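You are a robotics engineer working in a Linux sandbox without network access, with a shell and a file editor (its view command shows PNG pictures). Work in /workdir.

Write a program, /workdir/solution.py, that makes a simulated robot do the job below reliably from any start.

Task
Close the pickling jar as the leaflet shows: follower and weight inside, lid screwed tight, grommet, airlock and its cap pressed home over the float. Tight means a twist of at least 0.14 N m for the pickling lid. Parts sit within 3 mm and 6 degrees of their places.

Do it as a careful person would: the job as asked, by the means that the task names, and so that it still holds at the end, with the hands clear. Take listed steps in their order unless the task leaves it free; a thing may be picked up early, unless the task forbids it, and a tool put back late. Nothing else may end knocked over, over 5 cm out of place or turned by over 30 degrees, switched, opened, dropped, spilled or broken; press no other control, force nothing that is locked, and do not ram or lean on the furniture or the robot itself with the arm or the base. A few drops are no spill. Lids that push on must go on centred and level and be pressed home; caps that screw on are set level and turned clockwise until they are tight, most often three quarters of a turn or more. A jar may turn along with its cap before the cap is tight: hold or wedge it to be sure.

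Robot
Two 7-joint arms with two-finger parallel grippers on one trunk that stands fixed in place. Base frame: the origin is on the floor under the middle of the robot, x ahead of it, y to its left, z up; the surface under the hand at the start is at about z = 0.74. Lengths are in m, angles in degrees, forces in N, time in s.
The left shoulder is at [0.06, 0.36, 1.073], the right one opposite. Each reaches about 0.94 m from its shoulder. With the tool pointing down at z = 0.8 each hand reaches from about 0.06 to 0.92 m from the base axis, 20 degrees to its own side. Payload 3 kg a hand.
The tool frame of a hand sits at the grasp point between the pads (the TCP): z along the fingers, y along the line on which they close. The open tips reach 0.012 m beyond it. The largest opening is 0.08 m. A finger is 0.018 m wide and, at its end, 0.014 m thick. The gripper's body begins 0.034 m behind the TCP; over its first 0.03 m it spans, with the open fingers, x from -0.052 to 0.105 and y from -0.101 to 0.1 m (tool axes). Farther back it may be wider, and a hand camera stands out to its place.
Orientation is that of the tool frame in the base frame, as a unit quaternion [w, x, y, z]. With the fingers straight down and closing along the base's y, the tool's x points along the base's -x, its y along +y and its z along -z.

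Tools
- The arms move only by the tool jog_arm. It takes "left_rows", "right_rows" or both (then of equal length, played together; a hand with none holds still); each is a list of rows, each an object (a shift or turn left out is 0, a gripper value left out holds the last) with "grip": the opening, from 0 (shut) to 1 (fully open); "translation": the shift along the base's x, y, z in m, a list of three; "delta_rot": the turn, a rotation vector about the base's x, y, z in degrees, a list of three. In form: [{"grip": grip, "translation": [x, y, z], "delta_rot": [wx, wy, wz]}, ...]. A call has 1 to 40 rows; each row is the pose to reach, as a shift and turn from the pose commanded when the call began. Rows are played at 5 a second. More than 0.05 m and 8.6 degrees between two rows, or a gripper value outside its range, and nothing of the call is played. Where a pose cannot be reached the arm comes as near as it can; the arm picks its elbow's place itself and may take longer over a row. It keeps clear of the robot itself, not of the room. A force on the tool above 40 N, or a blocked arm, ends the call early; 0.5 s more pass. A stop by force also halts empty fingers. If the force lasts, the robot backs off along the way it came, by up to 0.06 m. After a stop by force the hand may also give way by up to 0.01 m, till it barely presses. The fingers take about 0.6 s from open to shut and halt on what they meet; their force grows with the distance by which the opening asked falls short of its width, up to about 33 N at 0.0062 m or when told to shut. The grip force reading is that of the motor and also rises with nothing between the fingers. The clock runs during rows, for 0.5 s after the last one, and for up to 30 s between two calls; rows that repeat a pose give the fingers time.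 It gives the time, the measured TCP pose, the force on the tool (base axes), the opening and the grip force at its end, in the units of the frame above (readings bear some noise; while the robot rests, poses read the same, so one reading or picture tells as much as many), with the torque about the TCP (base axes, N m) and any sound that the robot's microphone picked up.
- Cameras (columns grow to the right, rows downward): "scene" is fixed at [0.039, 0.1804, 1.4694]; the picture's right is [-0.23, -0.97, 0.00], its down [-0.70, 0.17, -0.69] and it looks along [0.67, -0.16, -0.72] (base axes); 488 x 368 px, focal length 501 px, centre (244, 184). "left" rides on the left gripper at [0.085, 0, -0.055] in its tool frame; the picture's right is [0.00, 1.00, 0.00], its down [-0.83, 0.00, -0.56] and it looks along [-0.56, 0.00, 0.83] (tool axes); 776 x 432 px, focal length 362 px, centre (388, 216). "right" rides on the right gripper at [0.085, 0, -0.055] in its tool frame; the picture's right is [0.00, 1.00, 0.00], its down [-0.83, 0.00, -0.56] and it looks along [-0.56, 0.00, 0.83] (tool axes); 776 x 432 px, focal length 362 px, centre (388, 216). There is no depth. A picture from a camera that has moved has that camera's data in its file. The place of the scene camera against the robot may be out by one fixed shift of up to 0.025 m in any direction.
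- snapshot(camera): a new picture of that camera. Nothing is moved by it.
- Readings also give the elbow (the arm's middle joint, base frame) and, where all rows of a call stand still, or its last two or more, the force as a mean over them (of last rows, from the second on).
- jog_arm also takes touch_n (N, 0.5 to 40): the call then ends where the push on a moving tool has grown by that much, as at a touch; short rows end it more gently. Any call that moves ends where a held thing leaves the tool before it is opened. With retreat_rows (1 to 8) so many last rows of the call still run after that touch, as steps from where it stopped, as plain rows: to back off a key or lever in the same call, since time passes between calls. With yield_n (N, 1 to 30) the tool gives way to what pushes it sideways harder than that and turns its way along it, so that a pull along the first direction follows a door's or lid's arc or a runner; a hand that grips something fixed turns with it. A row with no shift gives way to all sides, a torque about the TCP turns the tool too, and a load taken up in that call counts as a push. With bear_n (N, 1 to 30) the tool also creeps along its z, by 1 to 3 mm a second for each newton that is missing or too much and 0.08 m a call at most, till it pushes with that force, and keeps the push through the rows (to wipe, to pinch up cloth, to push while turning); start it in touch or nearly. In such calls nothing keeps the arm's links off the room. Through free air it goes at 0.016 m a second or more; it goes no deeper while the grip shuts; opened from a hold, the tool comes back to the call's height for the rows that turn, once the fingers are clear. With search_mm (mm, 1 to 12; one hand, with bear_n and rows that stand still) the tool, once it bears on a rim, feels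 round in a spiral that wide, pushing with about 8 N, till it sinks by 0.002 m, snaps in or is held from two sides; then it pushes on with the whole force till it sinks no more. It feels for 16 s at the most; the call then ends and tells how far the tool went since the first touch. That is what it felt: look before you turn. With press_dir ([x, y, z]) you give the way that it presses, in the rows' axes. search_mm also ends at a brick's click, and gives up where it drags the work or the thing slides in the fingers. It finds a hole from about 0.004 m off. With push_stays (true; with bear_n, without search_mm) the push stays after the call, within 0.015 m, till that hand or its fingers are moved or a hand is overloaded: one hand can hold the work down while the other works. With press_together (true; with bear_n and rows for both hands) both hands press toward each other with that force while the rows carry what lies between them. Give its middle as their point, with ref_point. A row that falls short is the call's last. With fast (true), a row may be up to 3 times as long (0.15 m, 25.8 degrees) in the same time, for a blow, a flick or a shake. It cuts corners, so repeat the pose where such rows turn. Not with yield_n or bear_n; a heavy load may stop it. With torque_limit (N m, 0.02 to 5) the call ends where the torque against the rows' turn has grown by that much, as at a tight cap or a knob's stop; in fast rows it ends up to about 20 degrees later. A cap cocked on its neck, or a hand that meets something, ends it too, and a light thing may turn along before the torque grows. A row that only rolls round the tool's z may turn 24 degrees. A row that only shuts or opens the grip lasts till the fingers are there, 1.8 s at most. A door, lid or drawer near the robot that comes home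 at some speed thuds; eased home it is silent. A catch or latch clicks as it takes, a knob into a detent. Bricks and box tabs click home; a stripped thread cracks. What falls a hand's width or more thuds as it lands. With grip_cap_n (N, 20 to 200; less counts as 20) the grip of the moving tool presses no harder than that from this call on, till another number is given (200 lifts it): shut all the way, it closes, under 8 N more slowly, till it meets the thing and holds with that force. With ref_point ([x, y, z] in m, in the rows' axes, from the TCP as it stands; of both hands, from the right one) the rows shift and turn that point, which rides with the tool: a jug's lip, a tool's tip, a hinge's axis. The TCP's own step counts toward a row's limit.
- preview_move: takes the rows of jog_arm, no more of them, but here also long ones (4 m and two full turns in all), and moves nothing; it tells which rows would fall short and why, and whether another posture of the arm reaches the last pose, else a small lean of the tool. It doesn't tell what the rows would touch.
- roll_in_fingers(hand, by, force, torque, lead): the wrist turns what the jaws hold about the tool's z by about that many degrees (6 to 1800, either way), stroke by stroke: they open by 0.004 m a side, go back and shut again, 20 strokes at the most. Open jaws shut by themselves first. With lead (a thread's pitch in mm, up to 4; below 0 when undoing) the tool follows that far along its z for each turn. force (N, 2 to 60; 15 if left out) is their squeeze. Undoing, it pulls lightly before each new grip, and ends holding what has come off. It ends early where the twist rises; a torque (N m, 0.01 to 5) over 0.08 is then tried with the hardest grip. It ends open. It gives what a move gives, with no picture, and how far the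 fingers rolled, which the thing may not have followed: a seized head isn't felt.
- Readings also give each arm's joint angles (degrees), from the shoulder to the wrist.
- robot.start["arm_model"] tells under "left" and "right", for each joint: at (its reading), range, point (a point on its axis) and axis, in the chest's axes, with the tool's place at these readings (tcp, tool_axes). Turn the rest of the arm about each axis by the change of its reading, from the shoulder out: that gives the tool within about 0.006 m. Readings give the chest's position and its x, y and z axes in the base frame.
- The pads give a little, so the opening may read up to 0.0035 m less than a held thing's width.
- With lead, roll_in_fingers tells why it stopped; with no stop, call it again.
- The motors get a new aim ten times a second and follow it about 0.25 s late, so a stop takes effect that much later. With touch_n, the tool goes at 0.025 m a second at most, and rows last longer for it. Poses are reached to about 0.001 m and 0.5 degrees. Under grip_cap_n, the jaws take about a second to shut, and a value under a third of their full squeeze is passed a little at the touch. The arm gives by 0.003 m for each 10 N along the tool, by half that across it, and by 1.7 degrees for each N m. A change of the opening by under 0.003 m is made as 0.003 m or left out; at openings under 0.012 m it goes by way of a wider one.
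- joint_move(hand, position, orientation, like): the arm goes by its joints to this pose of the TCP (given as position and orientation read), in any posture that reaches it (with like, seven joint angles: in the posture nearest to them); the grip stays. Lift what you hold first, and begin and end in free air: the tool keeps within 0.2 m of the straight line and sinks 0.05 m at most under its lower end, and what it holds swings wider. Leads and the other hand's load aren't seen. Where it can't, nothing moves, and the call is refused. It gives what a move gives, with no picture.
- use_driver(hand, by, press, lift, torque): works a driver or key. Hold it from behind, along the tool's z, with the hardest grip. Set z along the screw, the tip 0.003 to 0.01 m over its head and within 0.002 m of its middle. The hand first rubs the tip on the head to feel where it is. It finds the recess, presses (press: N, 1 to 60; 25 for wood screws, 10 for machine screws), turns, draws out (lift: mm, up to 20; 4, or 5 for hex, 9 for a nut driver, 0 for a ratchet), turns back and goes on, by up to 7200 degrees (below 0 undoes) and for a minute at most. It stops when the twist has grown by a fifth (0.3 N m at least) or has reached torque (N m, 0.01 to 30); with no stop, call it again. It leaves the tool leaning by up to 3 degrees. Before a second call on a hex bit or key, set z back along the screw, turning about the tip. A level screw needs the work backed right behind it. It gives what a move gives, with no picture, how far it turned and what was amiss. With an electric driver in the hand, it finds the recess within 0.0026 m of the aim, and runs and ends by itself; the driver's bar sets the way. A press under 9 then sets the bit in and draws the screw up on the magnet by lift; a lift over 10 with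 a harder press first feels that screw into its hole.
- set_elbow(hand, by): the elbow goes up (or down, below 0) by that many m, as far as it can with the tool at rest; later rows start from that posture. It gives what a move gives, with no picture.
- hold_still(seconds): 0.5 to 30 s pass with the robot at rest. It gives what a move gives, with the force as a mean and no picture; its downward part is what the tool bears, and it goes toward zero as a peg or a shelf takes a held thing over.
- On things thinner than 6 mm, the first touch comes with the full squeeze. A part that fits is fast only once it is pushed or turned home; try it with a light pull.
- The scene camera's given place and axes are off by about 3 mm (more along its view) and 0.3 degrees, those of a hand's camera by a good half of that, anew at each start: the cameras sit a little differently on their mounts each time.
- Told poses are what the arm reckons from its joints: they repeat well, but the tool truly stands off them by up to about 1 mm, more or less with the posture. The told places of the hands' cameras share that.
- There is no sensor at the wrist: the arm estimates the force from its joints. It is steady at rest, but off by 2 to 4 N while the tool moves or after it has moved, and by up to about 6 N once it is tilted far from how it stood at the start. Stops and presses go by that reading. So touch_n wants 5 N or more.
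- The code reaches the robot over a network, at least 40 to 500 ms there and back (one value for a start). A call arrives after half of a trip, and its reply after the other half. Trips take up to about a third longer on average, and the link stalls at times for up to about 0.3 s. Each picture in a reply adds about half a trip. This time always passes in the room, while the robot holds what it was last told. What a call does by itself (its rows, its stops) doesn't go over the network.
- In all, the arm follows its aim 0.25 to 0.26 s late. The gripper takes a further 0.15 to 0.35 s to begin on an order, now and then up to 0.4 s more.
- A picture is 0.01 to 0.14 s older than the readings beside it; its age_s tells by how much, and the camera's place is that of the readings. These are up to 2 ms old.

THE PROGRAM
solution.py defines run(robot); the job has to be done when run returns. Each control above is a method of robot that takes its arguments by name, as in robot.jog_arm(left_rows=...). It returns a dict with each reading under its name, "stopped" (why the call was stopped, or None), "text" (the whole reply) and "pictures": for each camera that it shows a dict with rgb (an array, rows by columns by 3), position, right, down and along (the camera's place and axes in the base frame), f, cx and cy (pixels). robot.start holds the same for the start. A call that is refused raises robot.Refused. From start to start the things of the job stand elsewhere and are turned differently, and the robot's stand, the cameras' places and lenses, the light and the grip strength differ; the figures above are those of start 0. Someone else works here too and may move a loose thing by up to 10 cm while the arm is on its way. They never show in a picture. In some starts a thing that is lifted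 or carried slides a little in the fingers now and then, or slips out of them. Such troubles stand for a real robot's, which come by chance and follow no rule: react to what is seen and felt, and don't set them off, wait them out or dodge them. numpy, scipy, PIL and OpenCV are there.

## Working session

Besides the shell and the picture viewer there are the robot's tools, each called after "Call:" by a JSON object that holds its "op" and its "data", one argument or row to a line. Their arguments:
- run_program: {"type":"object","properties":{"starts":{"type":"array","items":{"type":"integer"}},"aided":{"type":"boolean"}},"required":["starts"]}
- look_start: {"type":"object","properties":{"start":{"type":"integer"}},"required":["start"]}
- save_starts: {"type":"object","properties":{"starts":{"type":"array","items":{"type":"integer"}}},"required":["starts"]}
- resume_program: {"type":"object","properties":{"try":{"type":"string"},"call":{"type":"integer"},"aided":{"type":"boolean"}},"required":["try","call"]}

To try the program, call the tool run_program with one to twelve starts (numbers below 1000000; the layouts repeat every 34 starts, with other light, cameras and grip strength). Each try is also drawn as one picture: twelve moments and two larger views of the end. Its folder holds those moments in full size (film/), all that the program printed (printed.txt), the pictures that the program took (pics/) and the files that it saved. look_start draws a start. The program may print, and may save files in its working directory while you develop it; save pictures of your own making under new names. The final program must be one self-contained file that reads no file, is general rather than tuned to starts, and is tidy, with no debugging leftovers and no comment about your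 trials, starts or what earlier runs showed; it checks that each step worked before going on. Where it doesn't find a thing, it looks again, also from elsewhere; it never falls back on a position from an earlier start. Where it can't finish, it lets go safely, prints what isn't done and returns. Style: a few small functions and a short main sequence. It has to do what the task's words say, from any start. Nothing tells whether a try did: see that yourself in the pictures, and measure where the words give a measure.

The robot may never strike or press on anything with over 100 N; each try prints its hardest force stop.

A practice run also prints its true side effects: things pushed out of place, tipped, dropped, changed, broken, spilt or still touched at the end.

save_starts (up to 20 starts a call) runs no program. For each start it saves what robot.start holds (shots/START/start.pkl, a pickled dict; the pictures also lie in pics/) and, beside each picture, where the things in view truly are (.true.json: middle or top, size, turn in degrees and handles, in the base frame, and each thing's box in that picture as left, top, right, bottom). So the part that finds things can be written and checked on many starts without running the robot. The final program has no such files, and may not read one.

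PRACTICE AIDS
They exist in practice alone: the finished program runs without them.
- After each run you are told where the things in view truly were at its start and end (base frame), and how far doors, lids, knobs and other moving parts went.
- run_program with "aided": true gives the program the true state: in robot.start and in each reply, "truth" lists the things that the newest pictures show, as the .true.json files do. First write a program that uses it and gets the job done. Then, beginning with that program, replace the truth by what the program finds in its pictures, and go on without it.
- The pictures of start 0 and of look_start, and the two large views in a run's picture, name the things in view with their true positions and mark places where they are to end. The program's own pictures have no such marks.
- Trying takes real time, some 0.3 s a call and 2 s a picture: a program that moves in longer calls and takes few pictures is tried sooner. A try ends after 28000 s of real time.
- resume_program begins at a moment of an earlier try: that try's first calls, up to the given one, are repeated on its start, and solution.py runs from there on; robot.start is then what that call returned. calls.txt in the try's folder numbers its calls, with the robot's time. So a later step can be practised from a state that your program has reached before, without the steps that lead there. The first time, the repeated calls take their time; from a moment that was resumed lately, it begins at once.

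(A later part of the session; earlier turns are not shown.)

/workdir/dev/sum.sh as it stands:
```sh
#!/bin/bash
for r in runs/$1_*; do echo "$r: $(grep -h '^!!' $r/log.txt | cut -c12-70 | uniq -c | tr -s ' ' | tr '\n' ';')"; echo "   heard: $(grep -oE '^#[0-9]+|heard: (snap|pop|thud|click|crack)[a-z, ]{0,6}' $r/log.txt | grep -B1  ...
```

Call:
{"op": "run_program", "data": {
  "starts": [29,33,24,0,5,12,14,25,8,3,15,31],
  "aided": true
}}

```text
start 29: the program ran to its end; ended at 1258 s after 531 calls; force stops 0; side effects: none; picture: runs/042_start29/film.png
truly, at the start (base frame, m): pickling jar middle [0.697, -0.116, 0.81], turned 16.0 degrees; pickle follower middle [0.846, -0.026, 0.755], turned 112.0 degrees; pickling weight middle [0.633, -0.006, 0.749], turned -172.0 degrees; airlock float middle [0.691, -0.235, 0.755], turned -178.0 degrees; pickling lid middle [0.744, 0.039, 0.751], turned 34.0 degrees; rubber grommet middle [0.791, -0.164, 0.749], turned -97.0 degrees; airlock middle [0.52, -0.04, 0.777], turned 169.0 degrees; airlock cap middle [0.59, 0.081, 0.746], turned 60.0 degrees; pickling jar leaflet middle [0.644, -0.38, 0.873], turned -175.0 degrees; drying block middle [0.52, -0.04, 0.75], turned 169.0 degrees
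truly, at the end (base frame, m): pickling jar middle [0.707, -0.112, 0.81], turned -10.0 degrees; pickle follower middle [0.707, -0.113, 0.863], turned 163.0 degrees; pickling weight middle [0.707, -0.113, 0.861], turned -65.0 degrees; airlock float middle [0.691, -0.235, 0.755], turned -178.0 degrees; pickling lid middle [0.707, -0.112, 0.878], turned 2.0 degrees; rubber grommet middle [0.73, -0.064, 0.752], turned -174.0 degrees; airlock middle [0.52, -0.04, 0.777], turned 169.0 degrees; airlock cap middle [0.59, 0.081, 0.746], turned 60.0 degrees
Not done: grommet, airlock, float, cap

start 33: the program ran to its end; ended at 261 s after 111 calls; force stops 0; side effects: none; picture: runs/042_start33/film.png
truly, at the start (base frame, m): pickling jar middle [0.674, -0.008, 0.81], turned 49.0 degrees; pickle follower middle [0.613, 0.132, 0.755], turned -29.0 degrees; pickling weight middle [0.809, -0.036, 0.749], turned 35.0 degrees; airlock float middle [0.471, 0.138, 0.755], turned -55.0 degrees; pickling lid middle [0.52, 0.072, 0.751], turned -170.0 degrees; rubber grommet middle [0.756, -0.113, 0.749], turned -58.0 degrees; airlock middle [0.43, -0.081, 0.777], turned -151.0 degrees; airlock cap middle [0.342, -0.086, 0.746], turned 13.0 degrees; pickling jar leaflet middle [0.607, -0.258, 0.873], turned -179.0 degrees; drying block middle [0.43, -0.081, 0.75], turned -151.0 degrees
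truly, at the end (base frame, m): pickling jar middle [0.674, -0.008, 0.81], turned 49.0 degrees; pickle follower middle [0.613, 0.132, 0.755], turned -29.0 degrees; pickling weight middle [0.81, -0.037, 0.749], turned 33.0 degrees; airlock float middle [0.471, 0.138, 0.755], turned -55.0 degrees; pickling lid middle [0.52, 0.072, 0.751], turned -170.0 degrees; rubber grommet middle [0.756, -0.113, 0.749], turned -58.0 degrees; airlock middle [0.43, -0.081, 0.777], turned -151.0 degrees; airlock cap middle [0.342, -0.086, 0.746], turned 13.0 degrees
Not done: follower, weight, lid, grommet, airlock, float, cap

start 24: the program ran to its end; ended at 1030 s after 546 calls; force stops 0; side effects: none; picture: runs/042_start24/film.png
truly, at the start (base frame, m): pickling jar middle [0.65, -0.091, 0.81], turned 101.0 degrees; pickle follower middle [0.687, -0.183, 0.755], turned 88.0 degrees; pickling weight middle [0.771, -0.141, 0.749], turned 114.0 degrees; airlock float middle [0.773, -0.036, 0.755], turned 129.0 degrees; pickling lid middle [0.438, 0.006, 0.751], turned 146.0 degrees; rubber grommet middle [0.555, -0.114, 0.749], turned 23.0 degrees; airlock middle [0.472, -0.171, 0.777], turned -178.0 degrees; airlock cap middle [0.532, 0.007, 0.746], turned 50.0 degrees; pickling jar leaflet middle [0.672, -0.368, 0.873], turned 169.0 degrees; drying block middle [0.472, -0.171, 0.75], turned -178.0 degrees
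truly, at the end (base frame, m): pickling jar middle [0.659, -0.071, 0.81], turned 30.0 degrees; pickle follower middle [0.658, -0.07, 0.863], turned 46.0 degrees; airlock float middle [0.659, -0.071, 0.929], turned 22.0 degrees; pickling lid middle [0.659, -0.071, 0.878], turned -34.0 degrees; rubber grommet middle [0.659, -0.071, 0.89], turned -86.0 degrees; airlock middle [0.659, -0.071, 0.916], turned 108.0 degrees; airlock cap middle [0.659, -0.071, 0.946], turned -42.0 degrees
The jar is closed.

start 0: the program ran to its end; ended at 916 s after 481 calls; force stops 0; side effects: none; picture: runs/042_start0/film.png
truly, at the start (base frame, m): pickling jar middle [0.406, 0.051, 0.81], turned 76.0 degrees; pickle follower middle [0.862, -0.045, 0.755], turned 150.0 degrees; pickling weight middle [0.674, -0.09, 0.749], turned 67.0 degrees; airlock float middle [0.612, -0.1, 0.755], turned 87.0 degrees; pickling lid middle [0.571, -0.025, 0.751], turned 78.0 degrees; rubber grommet middle [0.714, -0.03, 0.749], turned 114.0 degrees; airlock middle [0.456, -0.107, 0.777], turned 148.0 degrees; airlock cap middle [0.583, 0.069, 0.746], turned -121.0 degrees; pickling jar leaflet middle [0.636, -0.288, 0.873], turned -179.0 degrees; drying block middle [0.456, -0.107, 0.75], turned 148.0 degrees
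truly, at the end (base frame, m): pickling jar middle [0.409, 0.057, 0.81], turned 58.0 degrees; pickle follower middle [0.41, 0.058, 0.863], turned -112.0 degrees; pickling weight middle [0.41, 0.057, 0.861], turned 150.0 degrees; airlock float middle [0.411, 0.056, 0.929], turned 172.0 degrees; pickling lid middle [0.409, 0.057, 0.878], turned -49.0 degrees; rubber grommet middle [0.409, 0.057, 0.89], turned -136.0 degrees; airlock middle [0.409, 0.057, 0.916], turned -117.0 degrees; airlock cap middle [0.409, 0.057, 0.946], turned -27.0 degrees
The jar is closed.

start 5: the program ran to its end; ended at 734 s after 412 calls; force stops 0; side effects: none; picture: runs/042_start5/film.png
truly, at the start (base frame, m): pickling jar middle [0.555, -0.202, 0.81], turned -120.0 degrees; pickle follower middle [0.482, -0.065, 0.755], turned -101.0 degrees; pickling weight middle [0.725, -0.183, 0.749], turned -85.0 degrees; airlock float middle [0.542, -0.023, 0.755], turned -121.0 degrees; pickling lid middle [0.379, 0.049, 0.751], turned 121.0 degrees; rubber grommet middle [0.61, -0.095, 0.749], turned -141.0 degrees; airlock middle [0.432, -0.183, 0.777], turned 156.0 degrees; airlock cap middle [0.299, -0.122, 0.746], turned 63.0 degrees; pickling jar leaflet middle [0.513, -0.435, 0.873], turned -178.0 degrees; drying block middle [0.432, -0.183, 0.75], turned 156.0 degrees
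truly, at the end (base frame, m): pickling jar middle [0.561, -0.196, 0.81], turned -148.0 degrees; pickle follower middle [0.559, -0.197, 0.863], turned 146.0 degrees; airlock float middle [0.56, -0.197, 0.929], turned 139.0 degrees; pickling lid middle [0.561, -0.196, 0.878], turned -31.0 degrees; rubber grommet middle [0.561, -0.196, 0.89], turned 165.0 degrees; airlock middle [0.561, -0.196, 0.916], turned 63.0 degrees; airlock cap middle [0.561, -0.196, 0.946], turned -12.0 degrees
The jar is closed.

start 12: the program ran to its end; ended at 1239 s after 545 calls; force stops 0; side effects: none; picture: runs/042_start12/film.png
truly, at the start (base frame, m): pickling jar middle [0.576, 0.038, 0.81], turned -23.0 degrees; pickle follower middle [0.794, 0.122, 0.755], turned 36.0 degrees; pickling weight middle [0.696, 0.145, 0.749], turned -87.0 degrees; airlock float middle [0.394, 0.039, 0.755], turned -43.0 degrees; pickling lid middle [0.735, -0.082, 0.751], turned -18.0 degrees; rubber grommet middle [0.406, -0.111, 0.749], turned -19.0 degrees; airlock middle [0.407, -0.043, 0.777], turned -169.0 degrees; airlock cap middle [0.522, 0.193, 0.746], turned 36.0 degrees; pickling jar leaflet middle [0.649, -0.271, 0.873], turned -171.0 degrees; drying block middle [0.407, -0.043, 0.75], turned -169.0 degrees
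truly, at the end (base frame, m): pickling jar middle [0.585, 0.06, 0.81], turned -98.0 degrees; pickle follower middle [0.585, 0.06, 0.863], turned -141.0 degrees; pickling weight middle [0.584, 0.059, 0.861], turned 90.0 degrees; airlock float middle [0.587, 0.058, 0.929], turned 57.0 degrees; pickling lid middle [0.585, 0.06, 0.878], turned 155.0 degrees; rubber grommet middle [0.585, 0.06, 0.89], turned -78.0 degrees; airlock middle [0.585, 0.06, 0.916], turned 121.0 degrees; airlock cap middle [0.585, 0.06, 0.946], turned 87.0 degrees
The jar is closed.

start 14: the program ran to its end; ended at 901 s after 471 calls; force stops 0; side effects: none; picture: runs/042_start14/film.png
truly, at the start (base frame, m): pickling jar middle [0.449, 0.049, 0.81], turned 173.0 degrees; pickle follower middle [0.725, -0.044, 0.755], turned -89.0 degrees; pickling weight middle [0.705, 0.092, 0.749], turned 171.0 degrees; airlock float middle [0.783, 0.099, 0.755], turned -83.0 degrees; pickling lid middle [0.622, 0.093, 0.751], turned 49.0 degrees; rubber grommet middle [0.351, 0.05, 0.749], turned 61.0 degrees; airlock middle [0.445, -0.092, 0.777], turned -164.0 degrees; airlock cap middle [0.6, -0.019, 0.746], turned -120.0 degrees; pickling jar leaflet middle [0.57, -0.291, 0.873], turned -174.0 degrees; drying block middle [0.445, -0.092, 0.75], turned -164.0 degrees
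truly, at the end (base frame, m): pickling jar middle [0.455, 0.045, 0.81], turned 161.0 degrees; pickle follower middle [0.455, 0.046, 0.863], turned 7.0 degrees; airlock float middle [0.454, 0.043, 0.929], turned 168.0 degrees; pickling lid middle [0.455, 0.045, 0.878], turned 115.0 degrees; rubber grommet middle [0.455, 0.045, 0.89], turned -62.0 degrees; airlock middle [0.455, 0.045, 0.916], turned 116.0 degrees; airlock cap middle [0.455, 0.045, 0.946], turned -10.0 degrees
The jar is closed.

start 25: the program ran to its end; ended at 1537 s after 638 calls; force stops 0; side effects: none; picture: runs/042_start25/film.png
truly, at the start (base frame, m): pickling jar middle [0.495, 0.165, 0.81], turned 79.0 degrees; pickle follower middle [0.788, -0.051, 0.755], turned 116.0 degrees; pickling weight middle [0.681, -0.051, 0.749], turned -176.0 degrees; airlock float middle [0.576, 0.109, 0.755], turned -15.0 degrees; pickling lid middle [0.786, 0.122, 0.751], turned 121.0 degrees; rubber grommet middle [0.449, 0.024, 0.749], turned 89.0 degrees; airlock middle [0.475, -0.047, 0.777], turned -177.0 degrees; airlock cap middle [0.57, -0.006, 0.746], turned 116.0 degrees; pickling jar leaflet middle [0.613, -0.235, 0.873], turned 178.0 degrees; drying block middle [0.475, -0.047, 0.75], turned -177.0 degrees
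truly, at the end (base frame, m): pickling jar middle [0.501, 0.161, 0.81], turned 54.0 degrees; pickle follower middle [0.502, 0.162, 0.863], turned -148.0 degrees; pickling weight middle [0.501, 0.162, 0.861], turned -102.0 degrees; airlock float middle [0.501, 0.159, 0.929], turned -78.0 degrees; pickling lid middle [0.501, 0.161, 0.878], turned 173.0 degrees; rubber grommet middle [0.501, 0.161, 0.89], turned 43.0 degrees; airlock middle [0.501, 0.161, 0.916], turned 112.0 degrees; airlock cap middle [0.501, 0.161, 0.946], turned -70.0 degrees
The jar is closed.

start 8: the program ran to its end; ended at 787 s after 440 calls; force stops 0; side effects: none; picture: runs/042_start8/film.png
truly, at the start (base frame, m): pickling jar middle [0.826, -0.104, 0.81], turned -105.0 degrees; pickle follower middle [0.857, 0.088, 0.755], turned 171.0 degrees; pickling weight middle [0.504, 0.096, 0.749], turned 47.0 degrees; airlock float middle [0.638, 0.066, 0.755], turned 128.0 degrees; pickling lid middle [0.708, 0.017, 0.751], turned 109.0 degrees; rubber grommet middle [0.496, -0.147, 0.749], turned 24.0 degrees; airlock middle [0.581, -0.136, 0.777], turned -165.0 degrees; airlock cap middle [0.447, -0.054, 0.746], turned -24.0 degrees; pickling jar leaflet middle [0.678, -0.318, 0.873], turned -171.0 degrees; drying block middle [0.581, -0.136, 0.75], turned -165.0 degrees
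truly, at the end (base frame, m): pickling jar middle [0.79, -0.086, 0.81], turned -136.0 degrees; pickle follower middle [0.79, -0.085, 0.863], turned -99.0 degrees; airlock float middle [0.791, -0.089, 0.929], turned -157.0 degrees; pickling lid middle [0.79, -0.086, 0.878], turned 28.0 degrees; rubber grommet middle [0.79, -0.086, 0.89], turned 88.0 degrees; airlock middle [0.79, -0.086, 0.916], turned -79.0 degrees; airlock cap middle [0.79, -0.086, 0.946], turned 72.0 degrees
The jar is closed.

start 3: the program ran to its end; ended at 209 s after 101 calls; force stops 0; side effects: none; picture: runs/042_start3/film.png
truly, at the start (base frame, m): pickling jar middle [0.641, 0.03, 0.81], turned -138.0 degrees; pickle follower middle [0.494, 0.02, 0.755], turned -140.0 degrees; pickling weight middle [0.361, 0.055, 0.749], turned -77.0 degrees; airlock float middle [0.644, -0.061, 0.755], turned -52.0 degrees; pickling lid middle [0.842, 0.063, 0.751], turned -98.0 degrees; rubber grommet middle [0.699, 0.119, 0.749], turned 172.0 degrees; airlock middle [0.437, -0.088, 0.777], turned -176.0 degrees; airlock cap middle [0.344, -0.016, 0.746], turned 33.0 degrees; pickling jar leaflet middle [0.627, -0.297, 0.873], turned -175.0 degrees; drying block middle [0.437, -0.088, 0.75], turned -176.0 degrees
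truly, at the end (base frame, m): pickling jar middle [0.641, 0.03, 0.81], turned -138.0 degrees; pickle follower middle [0.494, 0.02, 0.755], turned -140.0 degrees; pickling weight middle [0.361, 0.055, 0.749], turned -77.0 degrees; airlock float middle [0.644, -0.061, 0.755], turned -52.0 degrees; pickling lid middle [0.795, 0.11, 0.751], turned -97.0 degrees; rubber grommet middle [0.699, 0.119, 0.749], turned 172.0 degrees; airlock middle [0.437, -0.088, 0.777], turned -176.0 degrees; airlock cap middle [0.344, -0.016, 0.746], turned 33.0 degrees
Not done: follower, weight, lid, grommet, airlock, float, cap

start 15: the program ran to its end; ended at 762 s after 408 calls; force stops 0; side effects: none; picture: runs/042_start15/film.png
truly, at the start (base frame, m): pickling jar middle [0.644, 0.006, 0.81], turned -78.0 degrees; pickle follower middle [0.687, 0.142, 0.755], turned -142.0 degrees; pickling weight middle [0.741, -0.018, 0.749], turned -172.0 degrees; airlock float middle [0.422, 0.027, 0.755], turned 4.0 degrees; pickling lid middle [0.793, 0.111, 0.751], turned 14.0 degrees; rubber grommet middle [0.484, 0.065, 0.749], turned 59.0 degrees; airlock middle [0.534, -0.061, 0.777], turned -149.0 degrees; airlock cap middle [0.517, 0.135, 0.746], turned 99.0 degrees; pickling jar leaflet middle [0.635, -0.272, 0.873], turned -171.0 degrees; drying block middle [0.534, -0.061, 0.75], turned -149.0 degrees
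truly, at the end (base frame, m): pickling jar middle [0.653, 0.0, 0.81], turned -105.0 degrees; pickle follower middle [0.653, -0.001, 0.863], turned 143.0 degrees; pickling weight middle [0.653, -0.002, 0.861], turned -154.0 degrees; airlock float middle [0.654, 0.003, 0.929], turned -75.0 degrees; pickling lid middle [0.653, 0.0, 0.878], turned 65.0 degrees; rubber grommet middle [0.653, 0.0, 0.89], turned -27.0 degrees; airlock middle [0.653, 0.0, 0.916], turned 102.0 degrees; airlock cap middle [0.653, 0.0, 0.946], turned 4.0 degrees
The jar is closed.

start 31: the program ran to its end; ended at 1282 s after 542 calls; force stops 0; side effects: none; picture: runs/042_start31/film.png
truly, at the start (base frame, m): pickling jar middle [0.468, -0.047, 0.81], turned -26.0 degrees; pickle follower middle [0.843, -0.197, 0.755], turned 7.0 degrees; pickling weight middle [0.531, -0.157, 0.749], turned 35.0 degrees; airlock float middle [0.625, -0.126, 0.755], turned 128.0 degrees; pickling lid middle [0.778, -0.043, 0.751], turned -29.0 degrees; rubber grommet middle [0.695, -0.178, 0.749], turned 6.0 degrees; airlock middle [0.623, -0.055, 0.777], turned 161.0 degrees; airlock cap middle [0.411, -0.196, 0.746], turned -111.0 degrees; pickling jar leaflet middle [0.641, -0.412, 0.873], turned -174.0 degrees; drying block middle [0.623, -0.055, 0.75], turned 161.0 degrees
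truly, at the end (base frame, m): pickling jar middle [0.473, -0.039, 0.81], turned -57.0 degrees; pickle follower middle [0.473, -0.04, 0.863], turned 87.0 degrees; pickling weight middle [0.473, -0.04, 0.861], turned 121.0 degrees; airlock float middle [0.474, -0.041, 0.929], turned -45.0 degrees; pickling lid middle [0.473, -0.039, 0.878], turned -135.0 degrees; rubber grommet middle [0.473, -0.039, 0.89], turned 105.0 degrees; airlock middle [0.473, -0.039, 0.916], turned -100.0 degrees; airlock cap middle [0.473, -0.039, 0.946], turned -4.0 degrees
The jar is closed.
```

```bash
cd /workdir && dev/sum.sh 042; cat dev/ctx.sh
```

```text
runs/042_start0: 
   heard: #316 snap #367 snap #469 snap  | twists 0.05 -0.01 0.15 0.22 0.24  | searches 4
runs/042_start12:  1 find_on_jar the jar is not where it was; 1 take the float is not where it was;
   heard: #351 snap #402 snap #533 snap  | twists 0.01 -0.11 0.02 0.01 -0.02 0.14 0.11 0.11 0.06 0.12 0.22 0.20 0.20  | searches 1
runs/042_start14: 
   heard: #326 snap #377 snap #459 snap  | twists 0.01 -0.14 0.08 0.33 0.42  | searches 3
runs/042_start15: 
   heard: #259 snap #313 snap #396 snap  | twists 0.21 0.36 0.51  | searches 3
runs/042_start24: 
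   heard: #399 snap #450 snap #534 snap  | twists -0.01 0.01 0.02 0.15 0.06 0.16 0.24 0.17 0.39 0.36  | searches 1
runs/042_start25:  1 put_on the cap does not go in; 1 take the fingers missed the cap;
   heard: #318 snap #368 snap #626 snap  | twists -0.04 -0.08 0.02 0.14 0.37 0.27  | searches 5
runs/042_start29:  1 take the lid is not where it was; 1 feel_in the grommet slipped out of the fingers; 5 take_fallen no hand can get at the grommet;
   heard: #301 thud  | twists 0.05 0.05 -0.04 0.13 0.18 0.27 0.38  | searches 0
runs/042_start3:  1 take the lid is not where it was; 5 look_round no hand can get at the lid;
   heard:  | twists  | searches 0
runs/042_start31:  1 take the weight is not where it was;
   heard: #399 snap #450 snap #530 snap  | twists 0.09 0.10 0.07 0.11 0.34 0.35  | searches 4
runs/042_start33:  1 set_down the weight slipped out of the fingers; 5 look_round no hand can get at the weight;
   heard:  | twists  | searches 0
runs/042_start5: 
   heard: #266 snap #317 snap #400 snap  | twists 0.04 0.08 0.05 0.08 0.12 0.17 0.44  | searches 1
runs/042_start8: 
   heard: #296 snap #348 snap #428 snap  | twists -0.09 -0.06 0.09 0.17 0.26 0.49  | searches 0
#!/bin/bash
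# ctx.sh run pattern before after [nth]
n=$(grep -n -E "$2" $1/log.txt | sed -n "${5:-1}p" | cut -d: -f1); a=$((n-${3:-10})); [ $a -lt 1 ] && a=1
sed -n "$a,$((n+${4:-0}))p" $1/log.txt | grep -v "snap $" | sed -E "s/ E \[.*J \[[^]]*\]//; s/stopped in row ([0-9]+).*changed.*/TOUCH/; s/ Tz \S+//; s/\{'touch_n': ([0-9]+)\}/t\1/; s/\{'grip_cap_n': ([0-9]+)\}/cap\1/; s/ +/ /g; s/truth err/err/; s/lean 0.0 //" | cut -c1-${W:-210}
```

```bash
cd /workdir && cut -c1-260 runs/042_start3/log.txt | grep -v snap | head -120
```

```text
>> install follower
>> recover
#1 1.0 l [0.5331, 0.223, 1.1059] yaw -0.0 tilt 0.0,0.0 F [0.2, -0.1, -0.1] Tz -0.06 w 0.08 g 0.1 E [0.08, 0.35, 1.4] J [10, -11, 6, 126, 1, 65, 15] {'grip_cap_n': 200}
#2 2.8 l [0.5328, 0.2228, 1.1415] yaw -0.0 tilt 0.0,0.0 F [-0.5, -0.4, 0.1] Tz -0.07 w 0.08 g 0.1 E [0.07, 0.35, 1.4] J [10, -12, 6, 122, 1, 70, 15] 
#3 5.2 r [0.2498, -0.42, 1.3027] yaw -0.1 tilt -0.1,-0.1 F [1.8, 3.0, -1.2] Tz 0.04 w 0.08 g 0.0 E [-0.16, -0.29, 1.31] J [-17, -59, 0, 130, 0, 109, -17] SWING
#4 6.3 l [0.5328, 0.2227, 1.1412] yaw -0.0 tilt 0.0,0.0 F [-0.4, -0.5, -0.1] Tz -0.08 w 0.08 g 0.1 E [0.07, 0.35, 1.4] J [10, -12, 6, 122, 1, 70, 15] {'grip_cap_n': 200}
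#5 8.3 l [0.3999, 0.0193, 1.2004] yaw -15.0 tilt 10.2,0.0 F [1.9, 0.9, -1.2] Tz -0.1 w 0.08 g 0.1 E [0.08, 0.34, 1.4] J [44, -9, -1, 108, 5, 90, 28] SWING
#8 12.6 l [0.4201, 0.04, 1.2002] yaw -90.2 tilt 22.0,-0.0 F [-0.2, 0.1, -1.0] Tz -0.23 w 0.08 g 0.1 E [0.1, 0.31, 1.39] J [35, -4, 12, 103, -14, 98, -42] SWING
#11 16.5 l [0.64, 0.0192, 1.1703] yaw -90.1 tilt 22.1,-0.1 F [1.2, -0.6, -0.9] Tz -0.1 w 0.08 g 0.1 E [0.25, 0.2, 1.28] J [48, 36, -21, 54, -7, 103, -61] SWING
#14 20.4 l [0.6202, 0.1506, 1.1705] yaw -140.1 tilt 14.9,-0.1 F [0.9, -1.0, -0.5] Tz -0.1 w 0.08 g 0.0 E [0.15, 0.32, 1.39] J [36, 2, -11, 103, -14, 68, -112] SWING
     leaflet (array([ 0.618, -0.2  ]), array([-0.10452846,  0.9945219 ]))
     match float x4 s12 [ 0.6458 -0.0609  0.74  ] d [0.8 1.1 0. ] lean 0.0 clar 1.09 col 0.69 | truth err [1.8 0.1 0. ] tilt 0
     match cap x4 s12 [ 0.3435 -0.0156  0.74  ] d [-1.5 -1.6  0. ] lean 0.0 clar 1.53 col 0.89 | truth err [-0.5  0.4  0.2] tilt 0
     match grommet x4 s12 [0.7005 0.1199 0.74  ] d [ 1.5 -1.1  0. ] lean 0.0 clar 1.25 col 0.72 | truth err [1.5 0.9 0. ] tilt 0
     match lid x4 s12 [0.8438 0.0635 0.74  ] d [ 3.8 -0.5  0. ] lean 0.0 clar 0.87 col 0.84 | truth err [1.8 0.5 0. ] tilt 0
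     match weight x4 s12 [0.3613 0.0556 0.74  ] d [-1.7  0.6  0. ] lean 0.0 clar 1.21 col 0.74 | truth err [0.3 0.6 0. ] tilt 0
     match jar x4 s35 [0.642  0.0304 0.74  ] d [-3.  -0.6  0. ] lean 0.0 clar 0.47 col 0.70 | truth err [1.  0.4 0. ] tilt 0
     match jar+follower@108 x4 s35 [0.643  0.0293 0.74  ] d [-2.  -1.7  0. ] lean 0.0 clar 0.41 col 0.70 | truth err [ 2.  -0.7  0. ] tilt 0
     match jar+follower@111 x4 s35 [0.6425 0.0299 0.74  ] d [-2.5 -1.1  0. ] lean 0.0 clar 0.41 col 0.70 | truth err [ 1.5 -0.1  0. ] tilt 0
     match jar+follower@114 x4 s35 [0.6419 0.0305 0.74  ] d [-3.1 -0.5  0. ] lean 0.0 clar 0.42 col 0.70 | truth err [0.9 0.5 0. ] tilt 0
     match airlock x4 s12 [ 0.438  -0.0882  0.744 ] d [-0.   0.8  0. ] lean 0.0 clar 0.87 col 0.70 | truth err [ 1.  -0.2  0. ] tilt 0
     match follower x4 s12 [0.4942 0.0213 0.74  ] d [-0.8 -0.7  0. ] lean 0.0 clar 0.98 col 0.91 | truth err [0.2 1.3 0. ] tilt 0
>> take lid gap 10 left yaw -48 tilt -20
#17 37.4 l [0.6224, 0.1134, 1.1053] yaw -47.7 tilt -20.1,0.1 F [-0.3, -1.4, 0.4] Tz 0.03 w 0.08 g 0.0 E [0.14, 0.32, 1.39] J [33, 1, -11, 117, 13, 44, -34] SWING
#18 39.9 l [0.8425, 0.0642, 1.0293] yaw -47.9 tilt -19.7,-0.1 F [-0.4, -1.0, 0.3] Tz -0.13 w 0.08 g 0.1 E [0.34, 0.26, 1.21] J [22, 51, -5, 52, 16, 60, -35] 
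#19 49.5 l [0.8435, 0.0639, 0.8087] yaw -47.6 tilt -20.2,-0.1 F [0.2, -1.3, 0.2] Tz -0.04 w 0.08 g 0.0 E [0.36, 0.25, 1.12] J [20, 68, -2, 55, 17, 41, -38] {'touch_n': 15}
     match lid x1 s12 [0.8448 0.0556 0.74  ] d [ 1.1 -7.9  0. ] lean 0.0 clar 0.10 col 0.00 | truth err [ 49.8 -54.4   0. ] tilt 0
!! TROUBLE take the lid is not where it was
PRINT Trouble with the follower: the lid is not where it was
>> recover
#22 52.3 l [0.8435, 0.0639, 0.8087] yaw -47.6 tilt -20.2,-0.1 F [-0.1, -1.2, 0.2] Tz -0.04 w 0.08 g 0.0 E [0.36, 0.25, 1.12] J [20, 68, -2, 55, 17, 41, -38] {'grip_cap_n': 200}
#23 54.1 l [0.843, 0.0641, 0.8434] yaw -47.6 tilt -20.2,-0.1 F [-0.1, -0.3, 0.0] Tz -0.2 w 0.08 g 0.0 E [0.36, 0.25, 1.14] J [22, 64, -4, 57, 19, 43, -39] 
#24 56.2 l [0.8431, 0.0644, 1.0305] yaw -47.4 tilt -20.1,0.0 F [-0.2, -1.3, 0.1] Tz -0.1 w 0.08 g 0.1 E [0.34, 0.26, 1.21] J [22, 51, -5, 52, 15, 60, -34] 
#25 57.3 l [0.8431, 0.0641, 1.0305] yaw -47.6 tilt -20.2,-0.1 F [-0.1, -1.4, 0.4] Tz -0.1 w 0.08 g 0.0 E [0.34, 0.26, 1.21] J [22, 51, -5, 52, 15, 60, -34] {'grip_cap_n': 200}
#26 58.7 l [0.7865, 0.0853, 1.0932] yaw -47.5 tilt -20.3,0.1 F [0.2, -0.3, 0.7] Tz -0.05 w 0.08 g 0.0 E [0.28, 0.27, 1.3] J [23, 32, -5, 75, 15, 56, -35] 
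#27 61.2 l [0.3996, 0.0197, 1.1998] yaw -14.8 tilt 9.9,-0.0 F [0.1, 0.8, -0.5] Tz 0.16 w 0.08 g 0.0 E [0.09, 0.34, 1.4] J [52, -9, -8, 108, 4, 89, 29] SWING
#30 65.3 l [0.4206, 0.0401, 1.2005] yaw -90.0 tilt 21.9,0.2 F [-0.3, -0.1, -0.3] Tz -0.25 w 0.08 g 0.0 E [0.1, 0.31, 1.39] J [36, -4, 12, 103, -14, 97, -42] SWING
#33 69.2 l [0.6402, 0.0199, 1.1697] yaw -89.7 tilt 22.1,0.1 F [1.3, 0.9, -0.2] Tz -0.07 w 0.08 g 0.1 E [0.25, 0.19, 1.28] J [48, 36, -21, 54, -7, 103, -61] SWING
#36 73.0 l [0.6199, 0.1501, 1.1699] yaw -140.1 tilt 14.9,0.0 F [0.6, -1.3, 0.4] Tz 0.01 w 0.08 g 0.0 E [0.15, 0.32, 1.39] J [32, 2, -8, 104, -14, 68, -112] SWING
     leaflet (array([ 0.618, -0.2  ]), array([-0.10452846,  0.9945219 ]))
     match float x4 s12 [ 0.646  -0.0612  0.74  ] d [1.  0.8 0. ] lean 0.0 clar 1.06 col 0.67 | truth err [ 2.  -0.2  0. ] tilt 0
     match cap x4 s12 [ 0.3437 -0.0153  0.74  ] d [-1.3  1.7  0. ] lean 0.0 clar 1.50 col 0.89 | truth err [-0.3  0.7  0.2] tilt 0
     match grommet x4 s12 [0.7006 0.1198 0.74  ] d [-1.4 -1.2  0. ] lean 0.0 clar 1.26 col 0.72 | truth err [1.6 0.8 0. ] tilt 0
     match lid x4 s12 [0.7971 0.1111 0.74  ] d [ 2.1 -0.9  0. ] lean 0.0 clar 0.94 col 0.84 | truth err [2.1 1.1 0. ] tilt 0
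     match weight x4 s12 [0.3614 0.0555 0.74  ] d [-1.6  0.5  0. ] lean 0.0 clar 1.21 col 0.73 | truth err [0.4 0.5 0. ] tilt 0
     match jar x4 s35 [0.6422 0.0301 0.74  ] d [-2.8 -0.9  0. ] lean 0.0 clar 0.48 col 0.70 | truth err [1.2 0.1 0. ] tilt 0
     match jar+follower@108 x4 s35 [0.6433 0.0292 0.74  ] d [-1.7 -1.8  0. ] lean 0.0 clar 0.42 col 0.70 | truth err [ 2.3 -0.8  0. ] tilt 0
     match jar+follower@111 x4 s35 [0.6426 0.0297 0.74  ] d [-2.4 -1.3  0. ] lean 0.0 clar 0.42 col 0.70 | truth err [ 1.6 -0.3  0. ] tilt 0
     match jar+follower@114 x4 s35 [0.6424 0.0301 0.74  ] d [-2.6 -0.9  0. ] lean 0.0 clar 0.42 col 0.70 | truth err [1.4 0.1 0. ] tilt 0
     match airlock x4 s12 [ 0.4382 -0.0883  0.744 ] d [0.2 0.7 0. ] lean 0.0 clar 0.88 col 0.70 | truth err [ 1.2 -0.3  0. ] tilt 0
     match follower x4 s12 [0.4942 0.0211 0.74  ] d [-0.8 -0.9  0. ] lean 0.0 clar 1.02 col 0.90 | truth err [0.2 1.1 0. ] tilt 0
>> take_if_fallen lid
     seek lid x4 [0.795 0.112 0.755] truth {'name': 'pickling lid', 'centre': [0.795, 0.11, 0.751], 'size': [0.062, 0.062, 0.022], 'yaw': -97.0, 'tilt': 0, 'foot_top_z': [0.74, 0.762]}
>> look_round lid
!! TROUBLE look_round no hand can get at the lid
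PRINT Trouble with the follower: no hand can get at the lid
>> recover
#39 84.4 l [0.62, 0.1501, 1.1702] yaw -140.1 tilt 14.9,0.0 F [0.9, -1.6, 0.0] Tz 0.01 w 0.08 g 0.0 E [0.15, 0.32, 1.39] J [32, 2, -8, 103, -14, 68, -111] {'grip_cap_n': 200}
#40 86.1 l [0.6196, 0.1501, 1.2052] yaw -140.1 tilt 14.8,-0.0 F [1.1, -0.1, -0.3] Tz -0.13 w 0.08 g 0.0 E [0.14, 0.32, 1.39] J [32, 2, -8, 99, -14, 73, -112] 
#41 87.2 l [0.6197, 0.1501, 1.2051] yaw -140.1 tilt 14.9,0.0 F [1.0, 0.0, -0.2] Tz -0.13 w 0.08 g 0.0 E [0.14, 0.32, 1.39] J [32, 2, -8, 99, -14, 73, -112] {'grip_cap_n': 200}
#42 91.4 l [0.4, 0.0204, 1.2] yaw -15.1 tilt 10.1,0.3 F [0.5, -0.6, -0.4] Tz -0.1 w 0.08 g 0.0 E [0.08, 0.34, 1.4] J [44, -9, -1, 108, 4, 90, 28] SWING
#45 95.5 l [0.4205, 0.0402, 1.1999] yaw -90.2 tilt 22.0,-0.0 F [0.1, 0.3, -0.4] Tz 0.08 w 0.08 g 0.0 E [0.1, 0.31, 1.39] J [39, -4, 9, 103, -14, 97, -42] SWING
#48 99.3 l [0.6401, 0.0199, 1.1694] yaw -89.8 tilt 22.0,-0.1 F [0.7, 0.1, 1.1] Tz 0.0 w 0.08 g 0.1 E [0.25, 0.2, 1.28] J [47, 36, -20, 54, -8, 104, -61] SWING
#51 103.2 l [0.62, 0.15, 1.1697] yaw -140.1 tilt 15.0,0.1 F [0.1, -0.9, -0.1] Tz -0.06 w 0.08 g 0.1 E [0.14, 0.32, 1.39] J [32, 2, -7, 104, -14, 68, -111] SWING
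     leaflet (array([ 0.618, -0.2  ]), array([-0.10452846,  0.9945219 ]))
     match float x4 s12 [ 0.6457 -0.0609  0.74  ] d [0.7 1.1 0. ] lean 0.0 clar 1.12 col 0.69 | truth err [1.7 0.1 0. ] tilt 0
     match cap x4 s12 [ 0.3436 -0.0154  0.74  ] d [-1.4 -1.4  0. ] lean 0.0 clar 1.53 col 0.88 | truth err [-0.4  0.6  0.2] tilt 0
     match grommet x4 s12 [0.7006 0.1197 0.74  ] d [-1.4 -1.3  0. ] lean 0.0 clar 1.24 col 0.72 | truth err [1.6 0.7 0. ] tilt 0
     match lid x4 s12 [0.7972 0.1115 0.74  ] d [ 2.2 -0.5  0. ] lean 0.0 clar 0.96 col 0.84 | truth err [2.2 1.5 0. ] tilt 0
     match weight x4 s12 [0.3613 0.0557 0.74  ] d [-1.7  0.7  0. ] lean 0.0 clar 1.25 col 0.72 | truth err [0.3 0.7 0. ] tilt 0
     match jar x4 s35 [0.6425 0.0302 0.74  ] d [-2.5 -0.8  0. ] lean 0.0 clar 0.48 col 0.70 | truth err [1.5 0.2 0. ] tilt 0
     match jar+follower@108 x4 s35 [0.6425 0.0297 0.74  ] d [-2.5 -1.3  0. ] lean 0.0 clar 0.41 col 0.70 | truth err [ 1.5 -0.3  0. ] tilt 0
     match jar+follower@111 x4 s35 [0.6425 0.0301 0.74  ] d [-2.5 -0.9  0. ] lean 0.0 clar 0.42 col 0.70 | truth err [1.5 0.1 0. ] tilt 0
     match jar+follower@114 x4 s35 [0.6424 0.0302 0.74  ] d [-2.6 -0.8  0. ] lean 0.0 clar 0.42 col 0.70 | truth err [1.4 0.2 0. ] tilt 0
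     match airlock x4 s12 [ 0.438  -0.0884  0.744 ] d [0.  0.6 0. ] lean 0.0 clar 0.89 col 0.69 | truth err [ 1.  -0.4  0. ] tilt 0
     match follower x4 s12 [0.4938 0.021  0.74  ] d [-1.2 -1.   0. ] lean 0.0 clar 1.06 col 0.91 | truth err [-0.2  1.   0. ] tilt 0
>> take_if_fallen lid
     seek lid x4 [0.795 0.112 0.755] truth {'name': 'pickling lid', 'centre': [0.795, 0.11, 0.751], 'size': [0.062, 0.062, 0.022], 'yaw': -97.0, 'tilt': 0, 'foot_top_z': [0.74, 0.762]}
>> look_round lid
!! TROUBLE look_round no hand can get at the lid
PRINT Trouble with the follower: no hand can get at the lid
>> recover
#54 114.3 l [0.6201, 0.15, 1.1697] yaw -140.0 tilt 15.0,-0.0 F [0.0, -1.1, 0.1] Tz -0.05 w 0.08 g 0.0 E [0.14, 0.32, 1.39] J [32, 2, -7, 104, -14, 68, -111] {'grip_cap_n': 200}
#55 116.1 l [0.6198, 0.1501, 1.2049] yaw -140.0 tilt 15.0,-0.0 F [0.2, -0.7, -0.7] Tz -0.02 w 0.08 g 0.0 E [0.14, 0.32, 1.39] J [32, 2, -7, 99, -14, 73, -112] 
#56 117.2 l [0.6199, 0.1501, 1.2048] yaw -140.0 tilt 15.0,-0.0 F [0.1, -0.7, -0.7] Tz -0.05 w 0.08 g 0.1 E [0.14, 0.32, 1.39] J [32, 2, -7, 99, -14, 73, -112] {'grip_cap_n': 200}
#57 121.4 l [0.4001, 0.02, 1.1998] yaw -14.8 tilt 10.0,-0.1 F [1.0, 0.7, -0.8] Tz -0.23 w 0.08 g 0.1 E [0.08, 0.34, 1.4] J [44, -9, -1, 108, 5, 90, 28] SWING
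#60 125.5 l [0.4206, 0.0401, 1.1997] yaw -89.9 tilt 22.1,0.1 F [0.8, -0.8, -0.7] Tz -0.07 w 0.08 g 0.0 E [0.1, 0.31, 1.39] J [38, -4, 9, 103, -14, 98, -42] SWING
#63 129.3 l [0.6399, 0.0196, 1.17] yaw -89.9 tilt 21.9,0.1 F [0.2, 0.1, 0.2] Tz -0.07 w 0.08 g 0.0 E [0.25, 0.2, 1.28] J [48, 36, -21, 54, -7, 103, -61] SWING
#66 133.2 l [0.6197, 0.1497, 1.1698] yaw -140.1 tilt 15.1,-0.1 F [-0.3, -0.6, 0.2] Tz 0.02 w 0.08 g 0.1 E [0.15, 0.32, 1.39] J [35, 2, -11, 103, -14, 68, -111] SWING
     leaflet (array([ 0.618, -0.2  ]), array([-0.10452846,  0.9945219 ]))
     match float x4 s12 [ 0.6457 -0.0613  0.74  ] d [0.7 0.7 0. ] lean 0.0 clar 1.05 col 0.69 | truth err [ 1.7 -0.3  0. ] tilt 0
     match cap x4 s12 [ 0.3433 -0.0154  0.74  ] d [-1.7  1.6  0. ] lean 0.0 clar 1.54 col 0.89 | truth err [-0.7  0.6  0.2] tilt 0
     match grommet x4 s12 [0.7006 0.1198 0.74  ] d [-1.4 -1.2  0. ] lean 0.0 clar 1.23 col 0.73 | truth err [1.6 0.8 0. ] tilt 0
     match lid x4 s12 [0.7969 0.1112 0.74  ] d [ 1.9 -0.8  0. ] lean 0.0 clar 0.97 col 0.84 | truth err [1.9 1.2 0. ] tilt 0
     match weight x4 s12 [0.3615 0.0554 0.74  ] d [-1.5  0.4  0. ] lean 0.0 clar 1.21 col 0.73 | truth err [0.5 0.4 0. ] tilt 0
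     match jar x4 s35 [0.6422 0.0299 0.74  ] d [-2.8 -1.1  0. ] lean 0.0 clar 0.48 col 0.70 | truth err [ 1.2 -0.1  0. ] tilt 0
     match jar+follower@108 x4 s35 [0.6424 0.0291 0.74  ] d [-2.6 -1.9  0. ] lean 0.0 clar 0.42 col 0.70 | truth err [ 1.4 -0.9  0. ] tilt 0
     match jar+follower@111 x4 s35 [0.6423 0.0298 0.74  ] d [-2.7 -1.2  0. ] lean 0.0 clar 0.41 col 0.70 | truth err [ 1.3 -0.2  0. ] tilt 0
     match jar+follower@114 x4 s35 [0.6421 0.0297 0.74  ] d [-2.9 -1.3  0. ] lean 0.0 clar 0.42 col 0.70 | truth err [ 1.1 -0.3  0. ] tilt 0
     match airlock x4 s12 [ 0.4381 -0.0886  0.744 ] d [0.1 0.4 0. ] lean 0.0 clar 0.90 col 0.71 | truth err [ 1.1 -0.6  0. ] tilt 0
     match follower x4 s12 [0.4942 0.0205 0.74  ] d [-0.8 -1.5  0. ] lean 0.0 clar 1.02 col 0.91 | truth err [0.2 0.5 0. ] tilt 0
>> take_if_fallen lid
     seek lid x4 [0.798 0.112 0.75 ] truth {'name': 'pickling lid', 'centre': [0.795, 0.11, 0.751], 'size': [0.062, 0.062, 0.022], 'yaw': -97.0, 'tilt': 0, 'foot_top_z': [0.74, 0.762]}
>> look_round lid
!! TROUBLE look_round no hand can get at the lid
PRINT Trouble with the follower: no hand can get at the lid
>> recover
#69 144.8 l [0.62, 0.1501, 1.17] yaw -140.0 tilt 15.0,-0.2 F [-0.1, -0.6, 0.5] Tz 0.03 w 0.08 g 0.0 E [0.15, 0.32, 1.39] J [35, 2, -11, 103, -14, 69, -111] {'grip_cap_n': 200}
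#70 146.5 l [0.6198, 0.1497, 1.2051] yaw -139.9 tilt 15.0,0.4 F [0.8, -0.7, 0.0] Tz 0.01 w 0.08 g 0.1 E [0.14, 0.32, 1.39] J [35, 2, -10, 99, -14, 73, -112] 
#71 147.6 l [0.6199, 0.1496, 1.2051] yaw -139.9 tilt 15.0,0.4 F [0.8, -0.4, 0.1] Tz 0.01 w 0.08 g 0.1 E [0.14, 0.32, 1.39] J [35, 2, -10, 99, -14, 73, -112] {'grip_cap_n': 200}
#72 151.8 l [0.4003, 0.0201, 1.2002] yaw -15.1 tilt 10.1,-0.1 F [1.0, 0.0, -0.1] Tz -0.05 w 0.08 g 0.2 E [0.08, 0.34, 1.4] J [40, -9, 3, 108, 5, 90, 27] SWING
#75 156.0 l [0.4198, 0.0401, 1.2001] yaw -90.0 tilt 22.0,0.2 F [0.6, -0.3, -1.3] Tz -0.09 w 0.08 g 0.1 E [0.1, 0.31, 1.39] J [34, -4, 14, 103, -14, 97, -42] SWING
#78 159.8 l [0.6395, 0.02, 1.1703] yaw -90.1 tilt 21.9,-0.1 F [0.7, 0.0, -1.3] Tz -0.24 w 0.08 g 0.0 E [0.25, 0.2, 1.29] J [48, 36, -21, 54, -7, 103, -61] SWING
#81 163.7 l [0.6204, 0.1502, 1.17] yaw -140.3 tilt 14.9,0.1 F [0.7, -1.1, 0.5] Tz -0.07 w 0.08 g 0.0 E [0.14, 0.32, 1.39] J [33, 2, -9, 104, -14, 68, -112] SWING
     leaflet (array([ 0.618, -0.2  ]), array([-0.10452846,  0.9945219 ]))
     match float x4 s12 [ 0.6459 -0.061   0.74  ] d [0.9 1.  0. ] lean 0.0 clar 1.07 col 0.68 | truth err [1.9 0.  0. ] tilt 0
     match cap x4 s12 [ 0.3438 -0.0153  0.74  ] d [-1.2 -1.3  0. ] lean 0.0 clar 1.52 col 0.89 | truth err [-0.2  0.7  0.2] tilt 0
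     match grommet x4 s12 [0.7006 0.1197 0.74  ] d [-1.4 -1.3  0. ] lean 0.0 clar 1.21 col 0.73 | truth err [1.6 0.7 0. ] tilt 0
     match lid x4 s12 [0.7974 0.1113 0.74  ] d [ 2.4 -0.7  0. ] lean 0.0 clar 0.95 col 0.84 | truth err [2.4 1.3 0. ] tilt 0
     match weight x4 s12 [0.3614 0.0555 0.74  ] d [-1.6  0.5  0. ] lean 0.0 clar 1.23 col 0.73 | truth err [0.4 0.5 0. ] tilt 0
```

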